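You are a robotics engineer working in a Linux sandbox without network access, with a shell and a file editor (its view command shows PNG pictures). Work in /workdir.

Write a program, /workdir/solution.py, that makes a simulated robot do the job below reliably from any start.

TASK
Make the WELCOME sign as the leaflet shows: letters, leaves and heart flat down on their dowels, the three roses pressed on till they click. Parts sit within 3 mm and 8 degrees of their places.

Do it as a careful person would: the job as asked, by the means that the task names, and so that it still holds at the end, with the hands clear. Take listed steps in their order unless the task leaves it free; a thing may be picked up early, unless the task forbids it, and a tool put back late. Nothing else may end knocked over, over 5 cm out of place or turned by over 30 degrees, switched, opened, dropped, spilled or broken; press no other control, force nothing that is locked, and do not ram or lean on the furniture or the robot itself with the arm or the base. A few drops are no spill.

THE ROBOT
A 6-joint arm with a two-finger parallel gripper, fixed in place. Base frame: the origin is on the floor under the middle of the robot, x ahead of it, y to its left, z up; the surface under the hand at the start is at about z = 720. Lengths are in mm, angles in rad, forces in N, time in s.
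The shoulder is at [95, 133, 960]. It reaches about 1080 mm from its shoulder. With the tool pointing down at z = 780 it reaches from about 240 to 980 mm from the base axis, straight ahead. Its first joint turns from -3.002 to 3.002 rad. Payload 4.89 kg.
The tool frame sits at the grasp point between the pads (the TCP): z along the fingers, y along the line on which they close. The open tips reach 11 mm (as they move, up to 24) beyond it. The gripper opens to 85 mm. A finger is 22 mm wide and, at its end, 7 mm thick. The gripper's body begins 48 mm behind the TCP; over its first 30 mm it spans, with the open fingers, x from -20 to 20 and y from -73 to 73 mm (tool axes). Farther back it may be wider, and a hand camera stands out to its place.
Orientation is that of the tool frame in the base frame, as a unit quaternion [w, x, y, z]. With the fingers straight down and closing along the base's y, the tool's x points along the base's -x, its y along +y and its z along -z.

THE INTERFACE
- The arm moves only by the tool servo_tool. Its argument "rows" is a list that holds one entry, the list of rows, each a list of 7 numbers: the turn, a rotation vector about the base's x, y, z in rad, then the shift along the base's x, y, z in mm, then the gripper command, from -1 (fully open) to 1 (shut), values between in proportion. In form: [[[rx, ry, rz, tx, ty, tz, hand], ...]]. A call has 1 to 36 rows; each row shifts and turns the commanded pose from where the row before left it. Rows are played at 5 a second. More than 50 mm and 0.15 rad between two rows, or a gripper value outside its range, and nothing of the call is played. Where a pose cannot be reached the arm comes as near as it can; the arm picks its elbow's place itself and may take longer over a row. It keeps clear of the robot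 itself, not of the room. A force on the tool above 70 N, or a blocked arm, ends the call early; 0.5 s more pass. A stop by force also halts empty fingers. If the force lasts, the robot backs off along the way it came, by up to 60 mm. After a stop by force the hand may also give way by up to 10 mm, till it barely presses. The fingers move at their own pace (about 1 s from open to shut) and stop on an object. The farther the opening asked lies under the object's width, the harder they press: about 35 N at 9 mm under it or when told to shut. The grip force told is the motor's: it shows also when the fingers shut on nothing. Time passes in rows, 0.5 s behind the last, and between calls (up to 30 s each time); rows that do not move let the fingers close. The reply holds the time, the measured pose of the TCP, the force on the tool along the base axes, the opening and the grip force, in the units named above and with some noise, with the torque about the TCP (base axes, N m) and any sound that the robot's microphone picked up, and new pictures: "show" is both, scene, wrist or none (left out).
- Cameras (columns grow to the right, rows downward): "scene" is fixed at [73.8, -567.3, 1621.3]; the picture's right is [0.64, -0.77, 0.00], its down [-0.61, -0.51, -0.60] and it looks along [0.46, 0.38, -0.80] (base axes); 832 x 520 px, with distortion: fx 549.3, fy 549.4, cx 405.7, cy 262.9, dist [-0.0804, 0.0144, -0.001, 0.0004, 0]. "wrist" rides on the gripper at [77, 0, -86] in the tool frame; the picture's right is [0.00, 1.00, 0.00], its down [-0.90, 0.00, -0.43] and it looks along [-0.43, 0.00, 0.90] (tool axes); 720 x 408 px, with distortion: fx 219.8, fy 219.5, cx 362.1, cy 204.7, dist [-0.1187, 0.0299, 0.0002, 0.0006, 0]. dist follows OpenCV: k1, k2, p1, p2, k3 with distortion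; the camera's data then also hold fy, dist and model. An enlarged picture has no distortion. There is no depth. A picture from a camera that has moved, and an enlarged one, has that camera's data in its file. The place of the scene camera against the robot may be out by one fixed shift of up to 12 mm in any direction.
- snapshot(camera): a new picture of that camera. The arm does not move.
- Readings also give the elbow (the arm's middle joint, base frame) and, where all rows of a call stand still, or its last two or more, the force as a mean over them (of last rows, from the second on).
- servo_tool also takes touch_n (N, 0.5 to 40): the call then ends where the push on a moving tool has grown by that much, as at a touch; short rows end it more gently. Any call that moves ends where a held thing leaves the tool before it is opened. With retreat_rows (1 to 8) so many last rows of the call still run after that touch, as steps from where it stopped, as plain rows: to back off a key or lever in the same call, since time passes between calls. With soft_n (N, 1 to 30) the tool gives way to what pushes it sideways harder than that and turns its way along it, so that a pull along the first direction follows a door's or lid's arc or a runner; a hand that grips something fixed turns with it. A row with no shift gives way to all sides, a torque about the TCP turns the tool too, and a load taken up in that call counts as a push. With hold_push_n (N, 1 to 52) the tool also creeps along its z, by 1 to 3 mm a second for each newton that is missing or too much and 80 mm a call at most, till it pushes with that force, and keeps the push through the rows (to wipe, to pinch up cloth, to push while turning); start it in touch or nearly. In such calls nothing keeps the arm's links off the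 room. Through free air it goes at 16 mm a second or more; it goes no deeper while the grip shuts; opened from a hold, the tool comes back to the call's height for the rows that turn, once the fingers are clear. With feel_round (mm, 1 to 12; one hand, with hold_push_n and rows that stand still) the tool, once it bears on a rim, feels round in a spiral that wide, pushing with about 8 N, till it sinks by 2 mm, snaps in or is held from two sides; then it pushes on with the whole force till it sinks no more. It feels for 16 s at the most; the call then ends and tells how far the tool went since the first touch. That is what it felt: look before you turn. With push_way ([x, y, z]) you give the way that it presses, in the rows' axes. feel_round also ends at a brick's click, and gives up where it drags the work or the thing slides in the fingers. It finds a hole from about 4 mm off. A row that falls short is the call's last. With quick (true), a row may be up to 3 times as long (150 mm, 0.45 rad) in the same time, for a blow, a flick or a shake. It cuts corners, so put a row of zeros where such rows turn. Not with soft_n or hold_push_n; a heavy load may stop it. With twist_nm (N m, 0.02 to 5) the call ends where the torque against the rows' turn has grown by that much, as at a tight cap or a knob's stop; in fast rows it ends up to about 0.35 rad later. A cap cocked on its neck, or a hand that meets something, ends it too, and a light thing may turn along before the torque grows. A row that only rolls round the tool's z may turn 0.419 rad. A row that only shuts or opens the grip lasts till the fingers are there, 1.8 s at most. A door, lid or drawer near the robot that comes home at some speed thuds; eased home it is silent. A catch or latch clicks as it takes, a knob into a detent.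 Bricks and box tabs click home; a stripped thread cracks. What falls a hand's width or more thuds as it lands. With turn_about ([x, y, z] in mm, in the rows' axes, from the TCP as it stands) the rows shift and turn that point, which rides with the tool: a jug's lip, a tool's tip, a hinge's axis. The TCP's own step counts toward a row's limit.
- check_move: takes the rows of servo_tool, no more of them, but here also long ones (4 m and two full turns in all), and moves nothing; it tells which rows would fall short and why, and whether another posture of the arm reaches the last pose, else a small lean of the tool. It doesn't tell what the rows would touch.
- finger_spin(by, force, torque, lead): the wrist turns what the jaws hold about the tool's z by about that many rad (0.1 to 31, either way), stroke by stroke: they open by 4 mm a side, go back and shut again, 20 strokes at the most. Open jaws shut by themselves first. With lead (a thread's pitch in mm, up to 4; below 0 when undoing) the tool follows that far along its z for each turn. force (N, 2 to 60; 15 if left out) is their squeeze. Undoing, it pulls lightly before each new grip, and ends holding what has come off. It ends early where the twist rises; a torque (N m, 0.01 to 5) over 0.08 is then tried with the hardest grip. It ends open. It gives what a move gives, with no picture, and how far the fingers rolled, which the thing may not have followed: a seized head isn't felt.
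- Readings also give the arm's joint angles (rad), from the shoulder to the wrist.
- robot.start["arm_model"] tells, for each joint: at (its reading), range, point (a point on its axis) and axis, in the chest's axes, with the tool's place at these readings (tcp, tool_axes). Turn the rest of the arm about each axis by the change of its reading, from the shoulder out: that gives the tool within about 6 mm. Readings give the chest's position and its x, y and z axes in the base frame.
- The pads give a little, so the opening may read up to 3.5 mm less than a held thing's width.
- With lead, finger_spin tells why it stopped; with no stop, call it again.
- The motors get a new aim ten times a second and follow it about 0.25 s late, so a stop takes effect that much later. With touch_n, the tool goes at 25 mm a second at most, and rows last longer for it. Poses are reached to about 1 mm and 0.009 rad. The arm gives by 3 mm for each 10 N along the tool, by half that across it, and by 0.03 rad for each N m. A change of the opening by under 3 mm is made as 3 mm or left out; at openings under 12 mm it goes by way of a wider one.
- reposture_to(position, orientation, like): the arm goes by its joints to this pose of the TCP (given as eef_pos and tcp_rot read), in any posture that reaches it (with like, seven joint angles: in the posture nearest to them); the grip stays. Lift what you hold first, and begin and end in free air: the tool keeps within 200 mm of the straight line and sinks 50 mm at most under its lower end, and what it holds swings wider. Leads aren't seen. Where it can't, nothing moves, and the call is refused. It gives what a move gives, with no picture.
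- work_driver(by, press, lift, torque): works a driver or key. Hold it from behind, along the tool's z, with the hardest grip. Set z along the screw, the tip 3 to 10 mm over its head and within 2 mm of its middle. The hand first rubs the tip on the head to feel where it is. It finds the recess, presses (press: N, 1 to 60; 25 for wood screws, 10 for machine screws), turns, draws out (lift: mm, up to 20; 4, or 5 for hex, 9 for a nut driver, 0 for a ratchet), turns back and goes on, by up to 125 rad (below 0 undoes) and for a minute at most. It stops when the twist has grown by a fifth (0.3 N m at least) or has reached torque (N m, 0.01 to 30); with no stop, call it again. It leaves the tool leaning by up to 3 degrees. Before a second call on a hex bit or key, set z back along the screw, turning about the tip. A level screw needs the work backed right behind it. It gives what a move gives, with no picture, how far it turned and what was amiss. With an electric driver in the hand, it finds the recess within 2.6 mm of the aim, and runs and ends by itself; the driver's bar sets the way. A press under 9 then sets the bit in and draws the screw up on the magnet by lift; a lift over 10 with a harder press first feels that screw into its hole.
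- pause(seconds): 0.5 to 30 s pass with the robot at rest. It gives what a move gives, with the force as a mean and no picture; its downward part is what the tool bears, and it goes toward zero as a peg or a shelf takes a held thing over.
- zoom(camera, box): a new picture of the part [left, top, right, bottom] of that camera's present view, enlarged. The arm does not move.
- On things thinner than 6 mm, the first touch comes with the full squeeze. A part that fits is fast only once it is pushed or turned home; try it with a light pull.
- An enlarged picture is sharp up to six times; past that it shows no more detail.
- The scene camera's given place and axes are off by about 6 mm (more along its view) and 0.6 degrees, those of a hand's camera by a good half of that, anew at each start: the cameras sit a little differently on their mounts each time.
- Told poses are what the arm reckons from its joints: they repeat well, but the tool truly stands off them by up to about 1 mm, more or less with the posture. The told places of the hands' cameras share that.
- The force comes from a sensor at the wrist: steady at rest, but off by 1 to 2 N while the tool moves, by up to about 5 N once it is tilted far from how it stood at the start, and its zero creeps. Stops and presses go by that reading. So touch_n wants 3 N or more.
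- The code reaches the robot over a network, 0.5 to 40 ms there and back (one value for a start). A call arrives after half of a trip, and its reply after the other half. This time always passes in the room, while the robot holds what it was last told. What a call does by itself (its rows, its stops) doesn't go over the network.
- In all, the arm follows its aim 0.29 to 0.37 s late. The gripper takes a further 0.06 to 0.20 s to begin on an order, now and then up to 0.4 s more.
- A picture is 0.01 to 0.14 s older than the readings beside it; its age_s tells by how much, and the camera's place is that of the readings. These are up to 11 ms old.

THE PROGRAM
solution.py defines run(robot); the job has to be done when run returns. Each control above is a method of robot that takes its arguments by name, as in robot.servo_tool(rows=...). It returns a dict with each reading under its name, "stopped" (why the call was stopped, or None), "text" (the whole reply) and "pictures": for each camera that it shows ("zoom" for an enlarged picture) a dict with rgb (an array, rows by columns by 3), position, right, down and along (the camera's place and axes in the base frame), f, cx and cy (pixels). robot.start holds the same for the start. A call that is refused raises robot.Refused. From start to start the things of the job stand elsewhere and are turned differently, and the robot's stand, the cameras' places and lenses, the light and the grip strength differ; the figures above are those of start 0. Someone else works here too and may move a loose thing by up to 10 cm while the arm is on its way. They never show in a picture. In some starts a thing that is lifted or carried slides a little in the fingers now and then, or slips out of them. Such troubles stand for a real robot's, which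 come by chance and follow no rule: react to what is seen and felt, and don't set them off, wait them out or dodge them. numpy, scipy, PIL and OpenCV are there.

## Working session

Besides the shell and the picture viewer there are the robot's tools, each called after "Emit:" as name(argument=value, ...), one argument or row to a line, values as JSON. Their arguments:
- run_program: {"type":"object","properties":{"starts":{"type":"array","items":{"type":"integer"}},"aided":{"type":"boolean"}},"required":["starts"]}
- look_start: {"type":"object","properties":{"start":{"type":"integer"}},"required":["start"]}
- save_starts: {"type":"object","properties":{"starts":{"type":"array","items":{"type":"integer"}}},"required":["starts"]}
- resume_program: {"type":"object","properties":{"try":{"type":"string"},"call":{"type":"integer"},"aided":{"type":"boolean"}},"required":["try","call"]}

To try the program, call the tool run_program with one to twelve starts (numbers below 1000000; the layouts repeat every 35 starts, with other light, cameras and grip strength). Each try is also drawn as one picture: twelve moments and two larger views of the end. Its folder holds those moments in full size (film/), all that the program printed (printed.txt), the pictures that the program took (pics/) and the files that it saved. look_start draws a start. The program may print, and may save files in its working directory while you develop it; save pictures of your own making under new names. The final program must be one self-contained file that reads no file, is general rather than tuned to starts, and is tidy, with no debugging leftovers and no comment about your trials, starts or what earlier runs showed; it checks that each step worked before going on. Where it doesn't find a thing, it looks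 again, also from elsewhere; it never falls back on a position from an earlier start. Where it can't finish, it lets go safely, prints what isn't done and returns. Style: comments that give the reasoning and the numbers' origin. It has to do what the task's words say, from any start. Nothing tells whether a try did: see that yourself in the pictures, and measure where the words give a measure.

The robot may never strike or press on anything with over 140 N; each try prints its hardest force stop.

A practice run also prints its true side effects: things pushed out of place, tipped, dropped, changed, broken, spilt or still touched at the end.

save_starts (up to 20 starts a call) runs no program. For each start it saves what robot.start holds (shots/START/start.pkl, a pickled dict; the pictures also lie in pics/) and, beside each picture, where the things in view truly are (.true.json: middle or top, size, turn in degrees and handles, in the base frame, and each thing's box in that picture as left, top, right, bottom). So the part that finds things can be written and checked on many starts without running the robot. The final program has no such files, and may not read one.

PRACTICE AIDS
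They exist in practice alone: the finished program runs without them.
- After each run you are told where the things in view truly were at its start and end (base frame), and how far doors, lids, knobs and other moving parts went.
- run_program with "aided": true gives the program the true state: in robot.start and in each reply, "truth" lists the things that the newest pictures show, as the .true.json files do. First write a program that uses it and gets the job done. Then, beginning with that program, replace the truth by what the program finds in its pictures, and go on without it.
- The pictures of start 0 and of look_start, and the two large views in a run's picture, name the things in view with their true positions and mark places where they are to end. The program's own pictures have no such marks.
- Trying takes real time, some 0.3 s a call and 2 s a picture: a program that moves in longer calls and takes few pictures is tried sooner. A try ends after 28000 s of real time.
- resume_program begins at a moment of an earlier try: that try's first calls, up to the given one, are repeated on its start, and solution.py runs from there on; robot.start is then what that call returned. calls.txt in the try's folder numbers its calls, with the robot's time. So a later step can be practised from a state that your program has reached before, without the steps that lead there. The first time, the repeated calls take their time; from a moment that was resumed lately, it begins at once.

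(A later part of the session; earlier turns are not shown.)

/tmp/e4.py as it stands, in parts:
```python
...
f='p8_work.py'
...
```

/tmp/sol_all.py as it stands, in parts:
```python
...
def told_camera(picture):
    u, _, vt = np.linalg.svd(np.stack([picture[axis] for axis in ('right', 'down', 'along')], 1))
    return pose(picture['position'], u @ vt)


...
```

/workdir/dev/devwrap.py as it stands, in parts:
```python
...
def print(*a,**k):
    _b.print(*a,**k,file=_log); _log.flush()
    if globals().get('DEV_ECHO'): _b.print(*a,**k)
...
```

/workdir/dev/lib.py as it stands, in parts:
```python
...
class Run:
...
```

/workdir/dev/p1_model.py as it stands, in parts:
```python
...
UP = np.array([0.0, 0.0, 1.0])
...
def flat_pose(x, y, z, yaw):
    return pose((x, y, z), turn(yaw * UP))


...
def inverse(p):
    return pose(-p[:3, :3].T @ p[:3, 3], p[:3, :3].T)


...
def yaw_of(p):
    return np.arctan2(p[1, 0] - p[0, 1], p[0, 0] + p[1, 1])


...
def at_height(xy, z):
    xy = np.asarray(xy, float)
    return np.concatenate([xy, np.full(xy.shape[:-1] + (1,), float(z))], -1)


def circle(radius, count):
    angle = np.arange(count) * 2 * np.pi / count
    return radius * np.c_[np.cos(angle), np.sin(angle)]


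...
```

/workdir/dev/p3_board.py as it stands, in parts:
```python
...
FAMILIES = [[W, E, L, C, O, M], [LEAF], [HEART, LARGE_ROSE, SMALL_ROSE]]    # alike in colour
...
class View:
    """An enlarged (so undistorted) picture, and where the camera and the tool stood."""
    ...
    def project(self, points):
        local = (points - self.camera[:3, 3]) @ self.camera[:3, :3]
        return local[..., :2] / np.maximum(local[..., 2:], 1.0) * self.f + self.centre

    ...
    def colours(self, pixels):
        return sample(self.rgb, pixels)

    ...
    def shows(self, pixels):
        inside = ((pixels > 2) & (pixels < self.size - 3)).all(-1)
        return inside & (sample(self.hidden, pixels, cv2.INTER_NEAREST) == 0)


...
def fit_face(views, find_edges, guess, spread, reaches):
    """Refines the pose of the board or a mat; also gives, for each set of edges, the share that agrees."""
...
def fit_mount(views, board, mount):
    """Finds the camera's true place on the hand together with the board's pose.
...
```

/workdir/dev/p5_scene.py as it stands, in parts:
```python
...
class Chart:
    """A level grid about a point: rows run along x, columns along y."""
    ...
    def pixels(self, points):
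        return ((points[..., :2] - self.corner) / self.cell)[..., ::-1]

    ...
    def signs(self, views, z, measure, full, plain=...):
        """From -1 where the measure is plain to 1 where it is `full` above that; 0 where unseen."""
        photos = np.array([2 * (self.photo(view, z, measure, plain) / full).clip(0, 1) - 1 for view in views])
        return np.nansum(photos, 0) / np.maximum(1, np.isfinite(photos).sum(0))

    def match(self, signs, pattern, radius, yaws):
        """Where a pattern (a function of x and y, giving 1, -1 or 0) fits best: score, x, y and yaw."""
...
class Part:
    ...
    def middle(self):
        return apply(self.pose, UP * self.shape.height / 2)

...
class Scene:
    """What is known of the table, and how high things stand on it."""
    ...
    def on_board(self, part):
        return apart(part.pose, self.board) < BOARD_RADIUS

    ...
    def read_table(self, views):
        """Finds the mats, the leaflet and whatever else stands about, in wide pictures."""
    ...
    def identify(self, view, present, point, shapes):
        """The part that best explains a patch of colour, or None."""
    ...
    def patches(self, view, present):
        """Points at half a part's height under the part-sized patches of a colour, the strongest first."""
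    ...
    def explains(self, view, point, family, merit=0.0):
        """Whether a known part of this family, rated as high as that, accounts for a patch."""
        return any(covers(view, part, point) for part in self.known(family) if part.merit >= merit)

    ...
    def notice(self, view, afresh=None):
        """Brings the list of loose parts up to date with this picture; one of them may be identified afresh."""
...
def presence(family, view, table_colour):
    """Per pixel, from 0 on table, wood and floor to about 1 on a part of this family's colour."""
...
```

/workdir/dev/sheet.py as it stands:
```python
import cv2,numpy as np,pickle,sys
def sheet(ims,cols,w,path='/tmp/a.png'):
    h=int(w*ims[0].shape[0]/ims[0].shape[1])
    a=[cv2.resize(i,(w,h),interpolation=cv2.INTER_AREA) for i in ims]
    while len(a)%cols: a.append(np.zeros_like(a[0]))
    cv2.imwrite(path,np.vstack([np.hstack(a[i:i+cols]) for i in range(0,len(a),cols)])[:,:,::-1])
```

View /workdir/runs/020_start28/film.png

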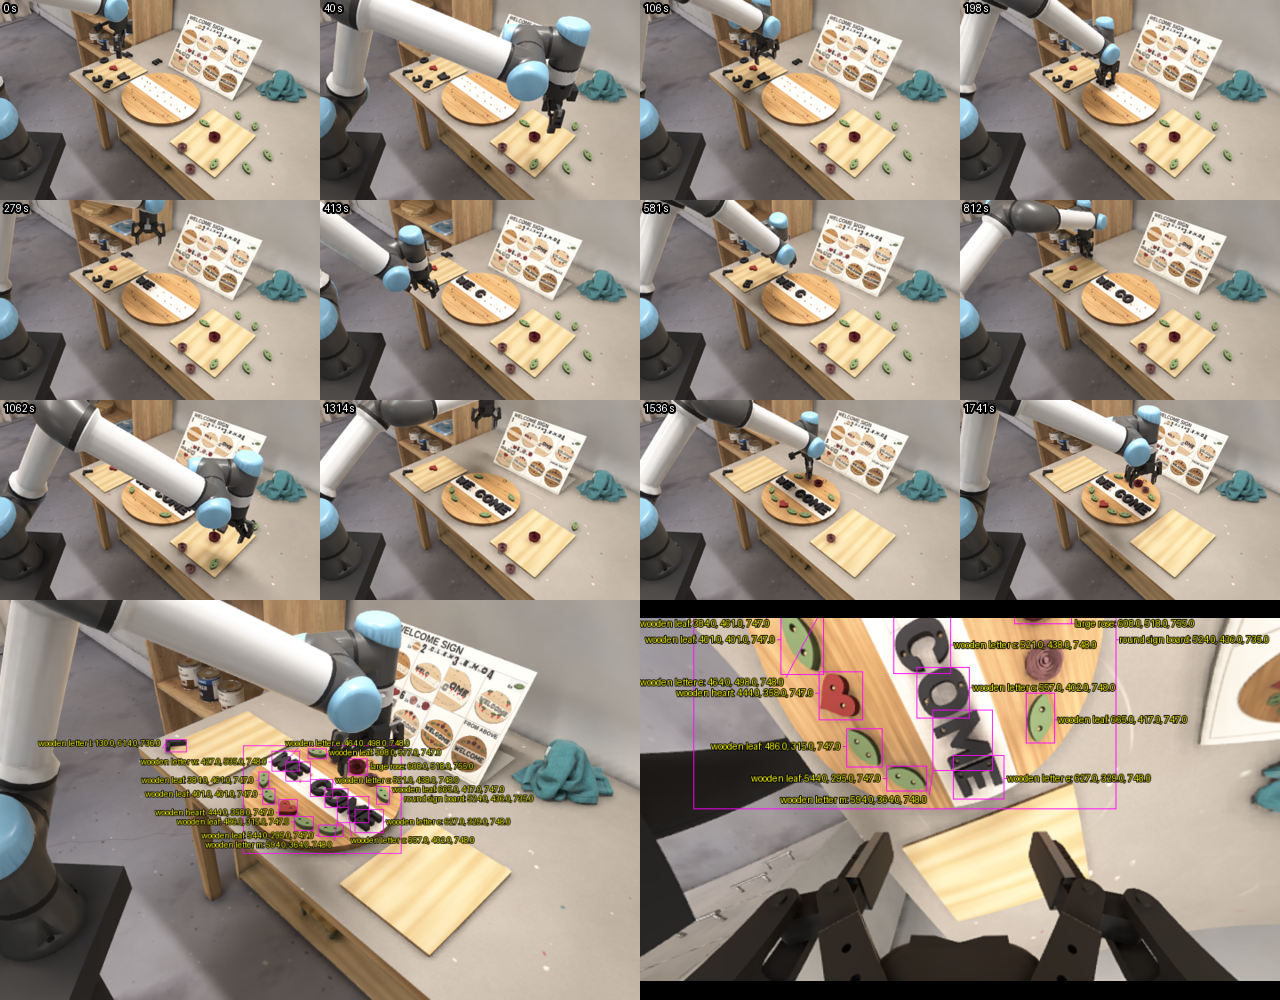

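View /workdir/runs/020_start26/film.png

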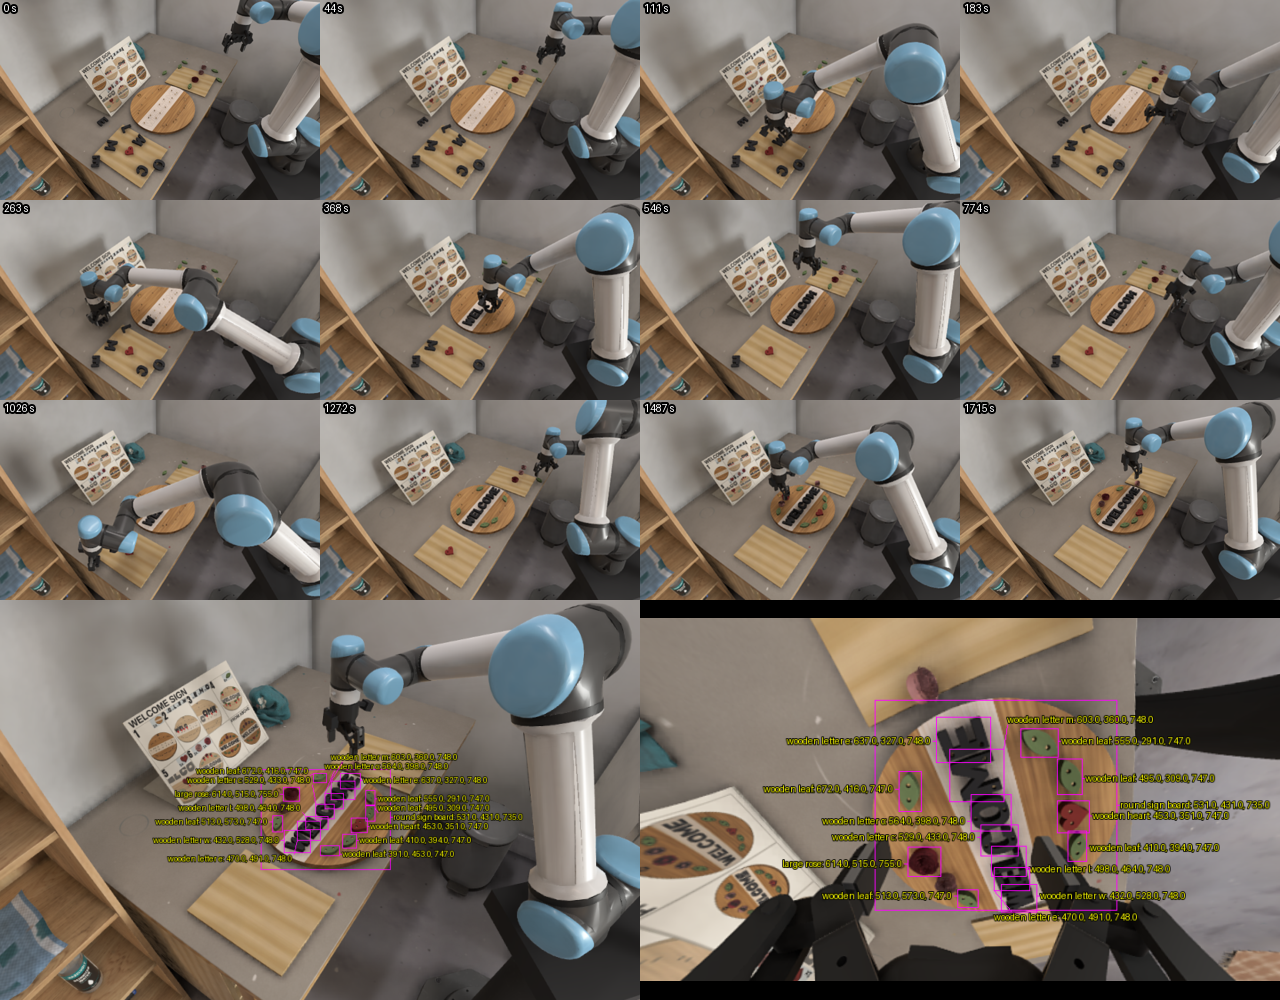

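```bash
cd /workdir/dev; cat lib.py; cat devwrap.py; cat x_all.py; ls; ls ../runs/020_start28/pics | head -50
```

```text
import pickle,sys,glob,json,os
src=''.join(open(f).read() for f in sorted(glob.glob('/workdir/dev/p[1-8]_*.py')))
open('/tmp/sol_all.py','w').write(src)
exec(compile(src,'/tmp/sol_all.py','exec'))
np.set_printoptions(precision=2,suppress=True,linewidth=160)
from sheet import sheet
class Run:
    def __init__(s,pat):
        s.dir=sorted(glob.glob('/workdir/runs/'+pat))[-1]; s.m=pickle.load(open(s.dir+'/meta.pkl','rb')); s.start=int(s.dir.split('start')[-1].split('_')[0])
        s.meta={v['n']:v for v in s.m['views']}; fs=sorted(glob.glob(s.dir+'/pics/*_zoom.png'),key=lambda f:int(os.path.basename(f).split('_')[0])); s.files=dict(zip(list(s.meta)[::-1],fs[::-1]))
    def view(s,n,mount=None):
        v=s.meta[n]; rgb=cv2.imread(s.files[n])[:,:,::-1]
        V=View(dict(rgb=rgb,f=v['f'],cx=v['cx'],cy=v['cy']),v['tool']@(s.m['mount'] if mount is None else mount),v['tool'],v['opening']); V.n=n; V.board=s.m["board"] if v["tag"] in ("take","examine","find","look_round") else None; V.raw=rgb; return V
    def tagged(s,tag): return [n for n,v in s.meta.items() if v['tag']==tag]
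def overlay(v,shape=None,P=None,z=1,im=None):
    if im is None:
        im=cv2.resize(((v.rgb/255)**.7*255).astype(np.uint8),None,fx=z,fy=z)
        im[cv2.resize(v.hidden,None,fx=z,fy=z)>0,2]=120
    if shape is not None:
        pts,px,n=silhouette(v,shape,P)
        dots(im,px,(0,255,255),z)
    return im
def dots(im,px,col,z=1,r=14):
    for p in px:
        if abs(p).max()<5000: cv2.circle(im,tuple(np.int32(((p+.5)*z-.5)*16)),r,col,-1,cv2.LINE_AA,4)
def truth(start):
    out={}
    for f in glob.glob(f'/workdir/shots/{start}/pics/*.true.json'):
        for t in json.load(open(f))['things']: out[(t['name'],*t['centre'])]=t
    return list(out.values())
def closeup(v,shape,P,half=45,out=480,reach=1.4):
    c=v.project(apply(P,UP*shape.height/2)); h=half*v.pixels_per_mm(P[:3,3]); z=out/2/h
    A=np.array([[z,0,out/2-z*c[0]],[0,z,out/2-z*c[1]]])
    im=cv2.warpAffine(((v.raw/255.)**.75*255).astype(np.uint8),A,(out,out),flags=cv2.INTER_CUBIC)
    im[cv2.warpAffine(v.hidden,A,(out,out))>0,2]=110
    T=lambda p:p*z+A[:,2]
    dots(im,T(silhouette(v,shape,P)[1]),(0,255,255),1,16)
    for e in part_edges(v,shape,P,reach): dots(im,T(e.pixels),(255,0,0),1,20)
    return im

def silhouette(v,shape,P):
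    px,n,o,i=visible_edges(v,shape,P); return shape.points[o],px[o],n[o]
def scene_of(r):
    sc=Scene(r.m['board']); sc.mats=r.m['mats']; sc.leaflet=r.m['leaflet']; sc.table_colour=r.m['colour']; sc.rebuild(); return sc
def show(sc): return [(p.shape.name,p.pose[:3,3].round(1),round(np.degrees(tilt_of(p.pose))),round(float(p.merit),2)) for p in sc.loose]
DEV={'notes':[]}


# ---- DEV
import pickle as _pk, time as _t, sys as _sys, builtins as _b, traceback as _tb
DEV={'views':[],'n':0,'notes':[]}
_log=open('log.txt','w'); _rep=open('replies.txt','w')
def print(*a,**k):
    _b.print(*a,**k,file=_log); _log.flush()
    if globals().get('DEV_ECHO'): _b.print(*a,**k)
class _Limit(BaseException): pass
class _Proxy:
    Refused=None
    def __init__(s,r): s._r=r; s.start=r.start; s.Refused=r.Refused
    def __getattr__(s,k):
        f=getattr(s._r,k)
        def g(**kw):
            DEV['n']+=1
            out=f(**kw)
            _rep.write('#%d %s %s\n%s\n'%(DEV['n'],k,{a:b for a,b in kw.items() if a!='rows'},out.get('text'))); _rep.flush()
            if 'truth' in out: DEV['notes'].append(('truth',DEV['n'],out['truth']))
            st=out.get('stopped')
            if st and 'as much as was asked' not in st: print('   [call %d stopped: %s]'%(DEV['n'],st[:150]))
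            w=[l for l in out.get('text','').split('\n') if any(w in l.lower() for w in('sound','click','thud','heard'))]
            if w: print('   [call %d heard: %s]'%(DEV['n'],w))
            if out.get('clock',0)>globals().get('DEV_CLOCK',1300): raise _Limit()
            return out
        return g
if 'DEV_STEPS' in globals(): DEV['steps']=DEV_STEPS
np.set_printoptions(suppress=True,precision=2)
_view=Arm.view
def _logged(s,picture):
    v=_view(s,picture)
    f=_sys._getframe(2); f=f.f_back if f.f_code.co_name=="look" else f
    DEV['views'].append(dict(n=DEV['n'],tool=v.tool,mount=s.mount,opening=v.opening,tag=f.f_code.co_name,f=picture['f'],cx=picture['cx'],cy=picture['cy']))
    v.n=DEV['n']
    return v
Arm.view=_logged
_run=run
def run(robot):
    t=_t.time()
    try: _run(_Proxy(robot))
    except _Limit: _b.print('DEV LIMIT')
    except Exception: _b.print(_tb.format_exc()); print(_tb.format_exc())
    finally:
        j=DEV.get('job')
        _pk.dump(dict(views=DEV['views'],notes=DEV['notes'],mount=j and j.arm.mount,told=j and j.arm.told_mount,board=j and j.scene and j.scene.board,
                      mats=j and j.scene and j.scene.mats, leaflet=j and j.scene and j.scene.leaflet, colour=j and j.scene and j.scene.table_colour),open('meta.pkl','wb'))
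        _b.print('real',round(_t.time()-t),'cpu',round(_t.process_time()),'calls',DEV['n'],'pics',len(DEV['views']),'clock',j and j.arm.reply.get('clock'),'done',j and j.scene and len(j.scene.done))

B0.pkl
bak
base.py
brief.py
build.sh
cal0.pkl
devwrap.py
geo.py
large_hull.pkl
lib.py
mosaic.png
p1_model.py
p2_rose.py
p3_board.py
p4_arm.py
p5_scene.py
p6_grip.py
p7_job.py
p8_work.py
sheet.py
small_hull.pkl
sub.py
t1.py
t10.py
t11.py
t12.py
t13.py
t14.py
t15.py
t16.py
t17.py
t18.py
t19.py
t2.py
t20.py
t21.py
t22.py
t23.py
t24.py
t25.py
t26.py
t27.py
t28.py
t29.py
t3.py
t4.py
t5.py
t6.py
t7.py
t8.py
t9.py
tl.sh
trace.py
trace2.py
trace3.py
traced.pkl
v1.py
x_all.py
x_collect.py
x_drop.py
x_rose.py
x_slant.py
x_steps.py
x_tumble.py
000_scene.json
000_scene.png
000_wrist.json
000_wrist.png
005_zoom.json
005_zoom.png
007_zoom.json
007_zoom.png
010_zoom.json
010_zoom.png
012_zoom.json
012_zoom.png
013_zoom.json
013_zoom.png
016_zoom.json
016_zoom.png
017_zoom.json
017_zoom.png
019_zoom.json
019_zoom.png
020_zoom.json
020_zoom.png
023_zoom.json
023_zoom.png
024_zoom.json
024_zoom.png
026_zoom.json
026_zoom.png
027_zoom.json
027_zoom.png
029_zoom.json
029_zoom.png
030_zoom.json
030_zoom.png
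033_zoom.json
033_zoom.png
034_zoom.json
034_zoom.png
037_zoom.json
037_zoom.png
040_zoom.json
040_zoom.png
041_zoom.json
041_zoom.png
044_zoom.json
044_zoom.png
045_zoom.json
045_zoom.png
048_zoom.json
048_zoom.png
```

```bash
cd /workdir/dev; cat t27.py; echo ------; cat t21.py; echo -----; cat ../runs/020_start28/pics/*004*zoom*.json | head -40; ls ../shots
```

```text
from t21 import *
from multiprocessing import Pool
import time,io,contextlib
def case(c):
    pat,n,name=c
    r=Run(pat); nt=[x for x in r.m['notes'] if x[0]=='unravel' and x[1][-1]==n][0]; S=SH[name]
    vs=[r.view(k) for k in nt[1]]; sc=scene_of(r); t=time.time(); o=io.StringIO()
    with contextlib.redirect_stdout(o): sc.unravel(vs,nt[2],S)
    print(pat[-2:],o.getvalue().strip()[8:],'| was',nt[3],round(nt[5],2),nt[4] is not None and round(np.degrees(tilt_of(nt[4]))),'t %.0f'%(time.time()-t),flush=True)
if __name__=='__main__':
    cases=[('014_start%s'%a.split(':')[0],int(a.split(':')[1]),{'L':'letter L','l':'leaf','h':'heart','R':'large rose','r':'small rose'}[a.split(':')[2]]) for a in sys.argv[1:]]
    with Pool(2) as p: p.map(case,cases)
------
from lib import *
def crop(v,p,half=36,out=330):
    c=v.project(p); h=half*v.pixels_per_mm(p); z=out/2/h
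    A=np.array([[z,0,out/2-z*c[0]],[0,z,out/2-z*c[1]]])
    return cv2.warpAffine(((v.raw/255.)**.75*255).astype(np.uint8),A,(out,out),flags=cv2.INTER_CUBIC)
SH={s.name:s for f in FAMILIES for s in f}
if __name__=='__main__':
  ims=[]
  for a in sys.argv[1:]:
    pat,n=a.split(':'); r=Run(pat); nt=[x for x in r.m['notes'] if x[0]=='unravel' and x[1][-1]==int(n)][0]
    for k in nt[1]:
        v=r.view(k); ims.append(closeup(v,SH[nt[3]],nt[4],36,300) if nt[4] is not None else crop(v,nt[2],40,300))
  sheet(ims,6,300)
-----
0
1
10
11
12
13
14
15
16
17
18
19
2
3
4
5
6
7
8
9cat: '../runs/020_start28/pics/*004*zoom*.json': No such file or directory
```

```bash
cd /workdir/dev; cat ../runs/020_start28/pics/005_zoom.json; echo; cat ../runs/020_start28/pics/000_wrist.json; echo; cat sheet.py; cat > raw.py <<'EOF'
# views of a final-build run (no meta.pkl), from the saved pictures
from lib import *
class Raw:
    def __init__(s,pat):
        s.dir=sorted(glob.glob('/workdir/runs/'+pat))[-1]
        s.files=sorted(glob.glob(s.dir+'/pics/*_zoom.png'),key=lambda f:int(os.path.basename(f).split('_')[0]))
        s.nums=[int(os.path.basename(f).split('_')[0]) for f in s.files]
        r=Run('019_start70'); s.told=r.m['told']; s.mount=s.told
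    def pic(s,k):
        j=json.load(open(s.files[k][:-4]+'.json')); j['rgb']=cv2.imread(s.files[k])[:,:,::-1]; return j
    def view(s,k,opening=85.):
        p=s.pic(k); tool=told_camera(p)@inverse(s.told)
        v=View(p,tool@s.mount,tool,opening); v.raw=p['rgb']; v.n=s.nums[k]; return v
    def calibrate(s):
        fs=[s.pic(k)['f'] for k in range(20)]
        first=next(k for k,f in enumerate(fs) if f>1.5*fs[0])
        v=s.view(first-1); level=741
        c=v.tool[:2,3]+[100,0]; chart=Chart(c,[400,500],5.0)
        score,x,y,yaw=chart.match(chart.signs([v],level,warmth,0.35),board_pattern,215,np.radians(np.arange(0,180,5)))
        rough=fit_face([v],board_edges,flat_pose(x,y,level,yaw),[15,15,8,0.01,0.01,0.1],(15,8,4))[0]
        close=[s.view(first+2*i) for i in range(7)]; fits=[]
        for h in (0,np.pi):
            for v in close: v.camera=v.tool@s.told
            fits.append(fit_mount(close,rough@flat_pose(0,0,0,h),s.told))
        board,s.mount,share=max(fits,key=lambda f:f[2]); s.board=flat_pose(*board[:3,3],yaw_of(board)); s.first=first
        print('first',first,'score',score,'shares',[f[2] for f in fits],board[:3,3],np.degrees(yaw_of(board)))
        s.wide=[s.view(first+2*i+1) for i in range(7)]; k=first+14
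        while len(s.wide)<11 and k<first+26:
            if s.pic(k)['f']<1.2*fs[0]: s.wide.append(s.view(k))
            k+=1
        s.after=k
def mapimg(sc,views=None):
    ch=sc.chart; im=np.zeros(ch.shape+(3,),np.float32); 
    if views:
        ph=[]
        for v in views:
            px=v.project(at_height(ch.xy,sc.table)); ph.append(np.where(v.shows(px)[...,None],v.colours(px),np.nan))
        im=np.nan_to_num(np.nanmedian(ph,0))
    im=np.uint8(im)
    for m,col in ((sc.strange,(255,0,0)),(sc.tall[0]>sc.table+5,(255,255,0)),(sc.ground>sc.table+3,(0,255,255))):
        cs,_=cv2.findContours(np.uint8(m),cv2.RETR_LIST,cv2.CHAIN_APPROX_NONE); cv2.drawContours(im,cs,-1,col,1)
    for p in sc.loose: cv2.circle(im,tuple(np.int32(ch.pixels(p.middle))),10,(0,255,0),1)
    return np.ascontiguousarray(im[::-1,::-1])
EOF
cat > t30.py <<'EOF'
from raw import *
import warnings; warnings.simplefilter('ignore')
ims=[]
for a in sys.argv[1:]:
    r=Raw(a); r.calibrate(); sc=Scene(r.board); sc.read_table(r.wide)
    print(a,len(r.wide),'mats',[(m[:2,3].round(),round(np.degrees(yaw_of(m)))) for m in sc.mats],'leaflet',sc.leaflet is not None and (sc.leaflet[:2,3],np.degrees(yaw_of(sc.leaflet))))
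    ims.append(mapimg(sc,r.wide))
cv2.imwrite('/tmp/maps.png',np.vstack(ims)[:,:,::-1])
EOF
python3 t30.py 020_start28 020_start26 020_start24
```

```text
{"position": [470.1, -80.8, 1113.0], "right": [-0.0028, 1.0, -0.0001], "down": [0.8287, 0.0024, 0.5595], "along": [0.5595, 0.0015, -0.8287], "f": 201.1, "cx": 362.1, "cy": 206.6, "age_s": 0.033}
{"position": [275.6, 434.4, 1059.1], "right": [-0.0007, 1.0, 0.0011], "down": [0.9033, 0.0001, 0.429], "along": [0.429, 0.0013, -0.9033], "f": 219.8, "cx": 362.1, "cy": 204.7, "fy": 219.5, "dist": [-0.1187, 0.0299, 0.0002, 0.0006, 0], "model": "radial", "age_s": 0.036}
import cv2,numpy as np,pickle,sys
def sheet(ims,cols,w,path='/tmp/a.png'):
    h=int(w*ims[0].shape[0]/ims[0].shape[1])
    a=[cv2.resize(i,(w,h),interpolation=cv2.INTER_AREA) for i in ims]
    while len(a)%cols: a.append(np.zeros_like(a[0]))
    cv2.imwrite(path,np.vstack([np.hstack(a[i:i+cols]) for i in range(0,len(a),cols)])[:,:,::-1])
first 3 score 0.8929191 shares [np.float64(0.25832600839925773), np.float64(0.9114355231143553)] [522.93 435.29 740.27] -45.92033176013186
020_start28 11 mats [(array([271., 636.]), 44), (array([737., 186.]), 45)] leaflet (array([1082.93,  247.29]), np.float64(0.0))
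first 3 score 0.85722166 shares [np.float64(0.2496580027359781), np.float64(0.8602223956301209)] [530.13 430.83 739.99] -44.44661396950043
020_start26 11 mats [(array([734., 187.]), 47), (array([278., 647.]), 45)] leaflet (array([1090.13,  102.83]), np.float64(0.0))
first 3 score 0.8625025 shares [np.float64(0.2671949907054104), np.float64(0.9330012696552398)] [517.11 433.86 740.48] -46.727544784833256
020_start24 11 mats [(array([739., 188.]), 45), (array([260., 633.]), 46)] leaflet (array([1077.11,  141.86]), np.float64(0.0))
```

View /tmp/maps.png

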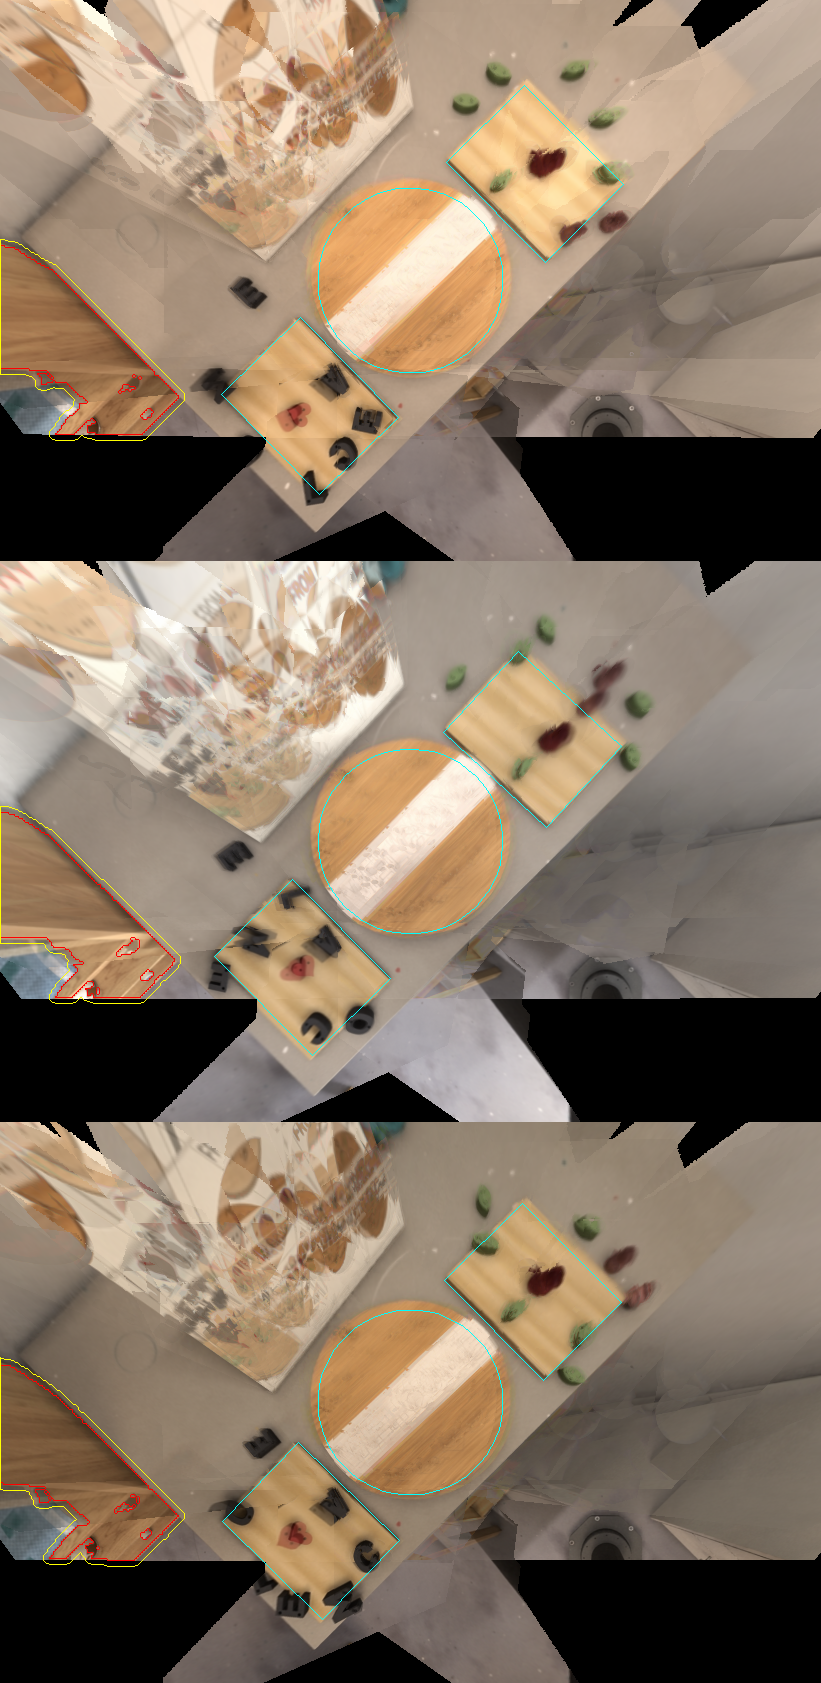

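```bash
cd /workdir/dev; cat > t31.py <<'EOF'
from raw import *
import warnings; warnings.simplefilter('ignore')
r=Raw(sys.argv[1]); r.calibrate(); sc=Scene(r.board); sc.read_table(r.wide)
f0=r.pic(0)['f']
for k in range(r.first+14,r.after+2):
    p=r.pic(k)
    if 1.7*f0<p['f']<2.3*f0:
        v=r.view(k); v.board=sc.board; sc.notice(v)
print(sys.argv[1],[(p.shape.name,p.middle.round(),round(float(p.merit),2)) for p in sc.loose])
EOF
(python3 t31.py 020_start28 > /tmp/o1 &  python3 t31.py 020_start26 > /tmp/o2; wait); cat /tmp/o1 /tmp/o2
python3 - <<'EOF'
import json,glob,re,pickle,numpy as np
for d in sorted(glob.glob('/workdir/runs/019_*')+glob.glob('/workdir/runs/020_*')):
    j=json.load(open(d+'/pics/000_wrist.json'))
    try: b=pickle.load(open(d+'/meta.pkl','rb'))['board'][:2,3].round()
    except Exception: b=None
    print(d[-11:],j['position'],j['along'],b)
EOF
```

```text
first 3 score 0.8929191 shares [np.float64(0.25832600839925773), np.float64(0.9114355231143553)] [522.93 435.29 740.27] -45.92033176013186
020_start28 [('leaf', array([838.,  55., 725.]), 1.44), ('leaf', array([867., 327., 725.]), 1.43), ('leaf', array([708., 265., 734.]), 1.38), ('leaf', array([720.,  62., 734.]), 1.38), ('small rose', array([633.,  44., 731.]), 1.42), ('small rose', array([608., 131., 740.]), 1.39), ('large rose', array([737., 187., 742.]), 1.44), ('letter M', array([314., 815., 732.]), 1.14), ('letter W', array([323., 584., 735.]), 1.42), ('letter E', array([496., 752., 726.]), 1.41), ('heart', array([261., 667., 734.]), 1.45), ('letter L', array([ 976., 1137.,  736.]), 0.96)]
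first 3 score 0.85722166 shares [np.float64(0.2496580027359781), np.float64(0.8602223956301209)] [530.13 430.83 739.99] -44.44661396950043
020_start26 [('leaf', array([849., 342., 725.]), 1.46), ('leaf', array([666., 219., 734.]), 1.42), ('leaf', array([796., -14., 725.]), 1.45), ('leaf', array([694.,   0., 725.]), 1.4), ('small rose', array([782.,  98., 739.]), 1.32), ('small rose', array([847.,  51., 730.]), 1.29), ('large rose', array([717., 166., 741.]), 1.39), ('letter L', array([416., 649., 735.]), 1.41), ('letter M', array([332., 736., 735.]), 1.18), ('letter W', array([330., 596., 735.]), 1.38), ('heart', array([279., 648., 734.]), 1.45), ('letter L', array([500., 775., 726.]), 1.15)]
019_start70 [371.7, -6.5, 1068.2] [0.4333, -0.0012, -0.9012] [642. -65.]
019_start71 [353.9, -208.3, 1152.3] [0.429, -0.0018, -0.9033] [ 724. -169.]
019_start72 [223.6, -401.5, 1058.2] [0.4297, 0.0004, -0.903] [ 640. -165.]
019_start73 [269.2, -375.6, 1106.1] [0.4282, 0.0009, -0.9037] [790. -15.]
019_start74 [298.3, -233.1, 1128.5] [0.4287, -0.0006, -0.9034] [690. -15.]
019_start75 [484.3, -146.8, 1135.6] [0.4297, 0.0005, -0.903] [713. -61.]
019_start76 [461.2, 229.8, 1117.6] [0.4316, -0.0008, -0.9021] [ 740. -115.]
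019_start77 [194.3, -348.7, 1078.0] [0.431, -0.0004, -0.9024] [791. -65.]
019_start78 [145.0, -375.5, 1100.8] [0.4306, 0.0012, -0.9025] [727. -53.]
019_start79 [240.5, -386.7, 1120.5] [0.4304, -0.0022, -0.9027] [ 618. -203.]
019_start80 [500.7, -228.8, 1062.9] [0.4297, -0.0013, -0.9029] [ 687. -153.]
019_start81 [460.9, 154.5, 1151.2] [0.4297, 0.0025, -0.9029] [790. -15.]
020_start20 [475.6, 235.3, 1106.8] [0.4314, 0.0007, -0.9022] None
020_start21 [446.4, 198.7, 1071.9] [0.4322, -0.0001, -0.9018] None
020_start22 [272.3, -316.7, 1133.5] [0.4311, -0.0015, -0.9023] None
020_start23 [304.7, -449.0, 1128.4] [0.4308, 0.0008, -0.9024] None
020_start24 [311.9, 467.9, 1126.3] [0.4313, 0.0013, -0.9022] None
020_start25 [520.7, -98.2, 1084.4] [0.4305, 0.0012, -0.9026] None
020_start26 [486.1, 49.9, 1123.0] [0.4313, 0.0007, -0.9022] None
020_start27 [298.4, -230.2, 1110.5] [0.4312, -0.0018, -0.9023] None
020_start28 [275.6, 434.4, 1059.1] [0.429, 0.0013, -0.9033] None
020_start29 [385.1, -204.9, 1104.9] [0.4301, -0.001, -0.9027] None
```

```bash
cd /workdir/dev; mkdir -p bak/pre_heading; cp p*.py bak/pre_heading/; sed -n 1,135p p7_job.py | grep -n "" | sed -n '8,125p'; sed -n 1,150p p8_work.py
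```

```text
8:
9:
10:class Job:
11:    def __init__(self, robot):
12:        self.arm, self.scene, self.wide = Arm(robot), None, []
13:        self.held, self.gripped = None, 0.0     # the part in the fingers (posed in the tool frame), and their opening
14:        self.tried = []                         # the holds used in the present step, each with where the part lay
15:
16:    # ---- getting about
17:
18:    def crowding(self, tool, maps, points, gap):
19:        """How deep the hand would be in the tight and in the roomy map, were it `gap` lower."""
20:        housings = self.arm.posture(tool)[2]
21:        points = np.vstack([apply(tool, points), (housings[:, None] + HOUSING).reshape(-1, 3)])
22:        return [max(0.0, (self.scene.height_at(heights, points) - points[:, 2]).max() + gap) for heights in maps]
23:
24:    def travel(self, goal, load=np.zeros((0, 3))):
25:        """Goes up, across and down by the lowest way that is free, wherever the parts may have been moved."""
26:        arm, start = self.arm, self.arm.tool
27:        maps = np.maximum(self.scene.obstacles(), self.scene.board[2, 3] + LARGE_ROSE.height)
28:        points = np.vstack([hand_points(arm.opening), load])
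29:        hub = self.scene.board[:3, 3] - [90, 0, 0]
30:        lowest = min(start[2, 3], goal[2, 3])
31:        best = (np.inf, None)
32:        for detour, rise in itertools.product(range(3), (0, 12, 25, 45, 70, 110, 170, 250)):
33:            stops = [start, *([], [pose(hub, start[:3, :3])], [pose(hub, goal[:3, :3])])[detour], goal]
34:            stops = [moved(stop, UP * max(0, lowest + rise - stop[2, 3])) for stop in stops]
35:            cost = rise + 120 * (detour > 0)
36:            if cost >= best[0]:
37:                continue
38:            way = [tool for a, b in zip(stops, stops[1:]) for tool in arm.between(a, b, 15)][:-1]
39:            tight, roomy = np.max([self.crowding(tool, maps, points, 10) for tool in way] + [(0, 0)], 0)
40:            cost += 40 * tight + 8 * min(roomy, 20) + 3000 * (not all(map(arm.reaches, way + stops[:1] + stops[-1:])))
41:            if cost < best[0]:
42:                best = cost, stops
43:        stops = [start] + best[1] + [goal]
44:        arm.move(*[b for a, b in zip(stops, stops[1:]) if not np.allclose(a, b)] or [goal])
45:
46:    def sighting(self, point, distance, yaw, lean=(0, 0)):
47:        """The tool pose that has this point in clear view at this distance."""
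48:        rotation = hand_pose(point, yaw, lean)[:3, :3]
49:        return pose(point - rotation @ (self.arm.mount[:3, 3] + distance * LINE_OF_SIGHT), rotation)
50:
51:    def vantage(self, point, distance, yaw=None, slant=(0, 0)):
52:        """A free pose within reach to look at a point from, as near to this yaw and this lean as can be."""
53:        yaw = lean_and_yaw(self.arm.tool)[1] if yaw is None else yaw
54:        maps, points = self.scene.obstacles(), hand_points(FULL_OPENING)
55:        leans = np.vstack([[0, 0], circle(0.17, 8), circle(0.34, 8), circle(0.5, 8), circle(0.65, 8)])
56:        options = sorted((np.linalg.norm(lean - slant) + 0.12 * abs(swing), swing, *lean)
57:                         for lean in leans for swing in np.radians(np.arange(-180, 180, 30)))
58:        for _, swing, *lean in options:
59:            tool = self.sighting(point, distance, yaw + swing, lean)
60:            if self.arm.reaches(tool, 12) and not any(self.crowding(tool, maps, points, 20)):
61:                return tool
62:        raise Unreachable('there is no free place to look from')
63:
64:    # ---- getting to know the table
65:
66:    def match_board(self, centre, level, yaws):
67:        """Looks for the round board with its stripe in a wide picture; None if it is not there."""
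68:        view, chart = self.arm.look(), Chart(centre, [400, 500], 5.0)
69:        score, x, y, yaw = chart.match(chart.signs([view], level, warmth, 0.35), board_pattern, 215, yaws)
70:        if score < 0.5:
71:            return None
72:        return fit_face([view], board_edges, flat_pose(x, y, level, yaw), [15, 15, 8, 0.01, 0.01, 0.1], (15, 8, 4))[0]
73:
74:    def spot_board(self):
75:        """Looks from high above the near half of the table, then from either side."""
76:        arm, level = self.arm, 720 + BOARD_THICKNESS        # the task tells the table's height roughly
77:        arm.set_opening(FULL_OPENING)
78:        arm.move(moved(arm.tool, UP * max(0, 1040 - arm.tool[2, 3])))
79:        for x, y in ((560, -80), (480, -330), (480, 170)):
80:            arm.move(hand_pose((x, y, 1040), 0, (0, -0.15)))
81:            board = self.match_board((x + 100, y), level, np.radians(np.arange(0, 180, 5)))
82:            if board is not None:
83:                return board
84:        raise Trouble('the board is nowhere to be seen')
85:
86:    def calibrate(self):
87:        """Turned, leaning and shifted views of the board tell the camera's error apart from the board's place."""
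88:        arm, rough, close, wide = self.arm, self.spot_board(), [], []
89:        for side, yaw, lean in ((0, 0, (0, -0.35)), (0, 1.4, (0, -0.1)), (0, 0, (0.35, -0.1)), (-130, 0, (0, -0.1)),
90:                                (130, 0, (0, -0.1)), (0, 0, (-0.35, -0.1)), (0, -1.6, (0, -0.1))):
91:            arm.move(self.sighting(rough[:3, 3] + [-30, side, 0], 290, yaw, lean))
92:            close.append(arm.look(rough[:3, 3] + [-30, 0, 0], 2))
93:            wide.append(arm.look())
94:        # The stripe leaves open which side is up; only the right choice meets the etched outlines.
95:        fits = []
96:        for half_turn in (0, np.pi):
97:            for view in close:
98:                view.camera = view.tool @ arm.told_mount
99:            fits.append(fit_mount(close, rough @ flat_pose(0, 0, 0, half_turn), arm.told_mount))
100:        (_, _, other), (board, mount, share) = sorted(fits, key=lambda fit: fit[2])
101:        print('calibration', np.array([f[2] for f in fits]), board[:3, 3].round(2), np.degrees(yaw_of(board)), np.degrees(tilt_of(board)), (inverse(arm.told_mount) @ mount)[:3, 3].round(2)) #DEV
102:        if share < max(0.25, 1.3 * other):      # rim and stripe alone make up a fifth of the edges
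103:            raise Trouble('the outlines on the board cannot be made out')
104:        for view in wide:
105:            view.camera = view.tool @ mount
106:        arm.mount, self.wide, self.scene = mount, wide, Scene(flat_pose(*board[:3, 3], yaw_of(board)))
107:        self.scene.read_table(wide)
108:        return True

    def look(self, point, zoom):
        """A picture to find loose parts in."""
        view = self.arm.look(point, zoom)
        view.board = self.scene.board
        return view

    def look_round(self, point, yaw=None, wide=False):
        """Notes the parts about a point, and gives the picture."""
        point = at_height(point[:2], self.scene.table)
        self.travel(self.vantage(point, 330, yaw))
        if wide:
            self.wide.append(self.arm.look())
            self.scene.read_table(self.wide)
        view = self.look(point, 1.9)
        self.scene.notice(view)
        return view

    def examine(self, point, shape):
        """Looks from three sides at a thing that one picture leaves in doubt."""
        views = []
        for slant in circle(0.34, 3):
            self.travel(self.vantage(point, 190, slant=slant))
            views.append(self.look(point, 3))
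        self.scene.unravel(views, point, shape)

    def survey(self):
        """One picture covers 300 x 550 mm; three on each side of the board take in the loose parts."""
        for offset in ((170, -370), (10, -370), (-150, -370), (-150, 350), (10, 350), (170, 350)):
            with contextlib.suppress(Unreachable):
                self.look_round(self.scene.board[:2, 3] + offset, 0, wide=offset[0] < 100)
        print('survey', len(self.scene.loose), [(p.shape.name[-4:], round(p.merit, 2)) for p in self.scene.loose if p.merit < 1.25], 'mats', len(self.scene.mats), 'leaflet', self.scene.leaflet is not None) #DEV
        return True

    def search(self, shape, near):
        """Goes over the whole table, from a point outwards, until a part of this shape turns up."""
        scene, examined = self.scene, []
        spots = scene.board[:2, 3] + grid([-150, 10, 170, 290], [-560, -300, 0, 300])
        spots = [near, near] + sorted(spots, key=lambda spot: np.linalg.norm(spot - near[:2]))
        for first, (k, spot) in itertools.product((0, 1), enumerate(spots)):
            if scene.of_shape(shape):
                return
            with contextlib.suppress(Unreachable):
                view = self.look_round(spot, (-0.8, 1.6)[(first + k) % 2])
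                for point in scene.unexplained(view, shape, spot, 200):
                    if not scene.of_shape(shape) and sum(np.linalg.norm(point - old) < 20 for old in examined) <= first:
                        examined.append(point)
                        self.examine(point, shape)
        raise Missing(f'no {shape.name} is to be seen')

    def sight_board(self, point):
        """The board as seen from here, so with the same error of the arm as the part in the fingers."""
        arm, scene = self.arm, self.scene
        view = arm.look(point, 1.3)
        if self.held:
            view.hide(self.held.shape, view.tool @ self.held.pose)
        for step in scene.done:
            view.hide(PLACES[step][0], scene.place(step))
        edges = functools.partial(board_edges, covered=list(scene.done))
        board, shares = fit_face([view], edges, scene.board, [3, 3, 0.3, 0.002, 0.002, 0.02], (8, 4, 2.4, 1.2, 0.8))
        d = inverse(scene.board) @ board #DEV
        print('| board n%d' % view.n, np.round(shares, 2), d[:3, 3].round(1), np.degrees(turn_vector(d[:3, :3])).round(1)) #DEV
        DEV['notes'].append(('board', view.n, board, set(scene.done))) #DEV
        if min(shares[:2]) < 0.4:       # of the rim and of the stripe
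            return None
        scene.follow(board)
        return board

    def refind_board(self):
        """Someone may have moved it."""
        scene = self.scene
        self.carry(self.vantage(scene.board[:3, 3], 380))
        board = self.match_board(scene.board[:2, 3], scene.board[2, 3],
                                 yaw_of(scene.board) + np.arange(-0.8, 0.8, 0.08))
        if board is not None:
            scene.follow(board)
        if self.sight_board(scene.board[:3, 3]) is None:
            raise Trouble('the board cannot be made out')

    # ---- taking a part

    def risk(self, tool, out, maps, openings):
        """What speaks against working here, after coming in against the direction `out`."""
        lean = np.arccos(np.clip(-tool[2, 2], -1, 1))
        if lean > 1.2 or not (self.arm.reaches(tool) and self.arm.reaches(moved(tool, HOVER * out))):
            return np.inf
        points = np.vstack([hand_points(opening) for opening in openings])
        tight, roomy = np.max([self.crowding(moved(tool, back * out), maps, points, 0.8)
                               for back in (0, 8, 20, HOVER)], 0)
        return 8 * (tight > 0) + 2 * tight + min(1.5, 0.3 * roomy) + lean + 20 * max(0, lean - 0.65)

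    def best_fit(self, step, held, width, maps):
        """Of the turns that suit the place, the one with the least risk: that risk, and the turn."""
        place = self.scene.place(step)
        return min((self.risk(place @ flat_pose(0, 0, 0, angle) @ held, UP, maps, (width, width + 7)), angle)
                   for angle in PLACES[step][0].turns)

    def plan(self, part, step):
        """The safest hold and its cost; one that does not also suit the board costs a second grasp."""
        maps, placing_maps, best = self.scene.obstacles(part), self.scene.obstacles(part, step), (np.inf, None)
        for hold in holds_for(part.shape, part.upset):
            if hold.cost >= best[0]:
                break
            tool = part.pose @ hold.taking
            cost = hold.cost + self.risk(tool, -tool[:3, 2], maps, (hold.width, hold.opening))
            cost += 3 * sum(np.allclose(hold.taking, other.taking, atol=0.3) for other, _ in self.tried)
            if cost < best[0]:
                cost += min(REGRASP, self.best_fit(step, hold.held, hold.width, placing_maps)[0])
                if cost < best[0]:
                    best = cost, hold
        return best

    def hold_for(self, part, step):
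        cost, hold = self.plan(part, step)
        DEV['plan'] = cost #DEV
        if hold is None:
            raise Unreachable(f'the {part.shape.name} lies out of reach')
        return hold

    def reluctance(self, part, step):
        """Among like parts, one that has fallen on the board goes first, and one that has made trouble last."""
        failures = sum(np.linalg.norm(part.middle - middle) < 20 for _, middle in self.tried)
        return not self.scene.on_board(part), self.plan(part, step)[0] + failures

    def find(self, step):
        """The part that is best taken for this step, seen afresh from close by: it may have been moved."""
        scene, shape = self.scene, PLACES[step][0]
        near = self.arm.tool[:3, 3]
        for _ in range(4):
            self.search(shape, near)
            part = min(scene.of_shape(shape), key=lambda part: self.reluctance(part, step))
            near, hold = part.middle, self.plan(part, step)[1]
            self.travel(self.vantage(near, 210, hold and lean_and_yaw(part.pose @ hold.taking)[1]))
            view = self.look(near, 2.2)
            scene.notice(view, part)
            part = scene.nearest(shape, near)
            if scene.unexplained(view, shape, near, 25) or part and (part.upset or self.tried):
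                self.examine(part.middle if part else near, shape)
                part = scene.nearest(shape, near)
            if part:
                return part
            print('   not there any more:', shape.name, DEV['n'], near) #DEV
        raise Trouble(f'the {shape.name} keeps out of sight')

    def take(self, part, step):
        """Grips the part and lifts it."""
        arm, hold = self.arm, self.hold_for(part, step)
        self.tried.append((hold, part.middle))
        tool = part.pose @ hold.taking
        out = -tool[:3, 2]
```

```bash
cd /workdir/dev; cat > t32.py <<'EOF'
from raw import *
import warnings; warnings.simplefilter('ignore')
r=Raw('020_start26'); r.calibrate(); sc=Scene(r.board); sc.read_table(r.wide); sc.done=set(range(16))
f0=r.pic(0)['f']
ks=[k for k in range(len(r.files)-45,len(r.files)) if 1.7*f0<r.pic(k)['f']<2.3*f0]
for k in ks:
    v=r.view(k); v.board=sc.board; sc.loose=[]
    fam=FAMILIES[2]; pres=presence(fam,v,sc.table_colour)
    for pt in sc.patches(v,pres):
        if not sc.explains(v,pt,fam):
            p=sc.identify(v,pres,pt-8*UP,fam)
            if p and not sc.on_board(p): print(v.n,round(v.f/f0,2),p.shape.name,p.middle.round(),round(float(p.merit),2),flush=True)
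EOF
timeout 500 python3 t32.py
```

```text
first 3 score 0.85722166 shares [np.float64(0.2496580027359781), np.float64(0.8602223956301209)] [530.13 430.83 739.99] -44.44661396950043
703 2.15 small rose [782.  98. 739.] 1.45
703 2.15 small rose [847.  51. 730.] 1.41
719 2.14 small rose [847.  50. 730.] 1.45
```

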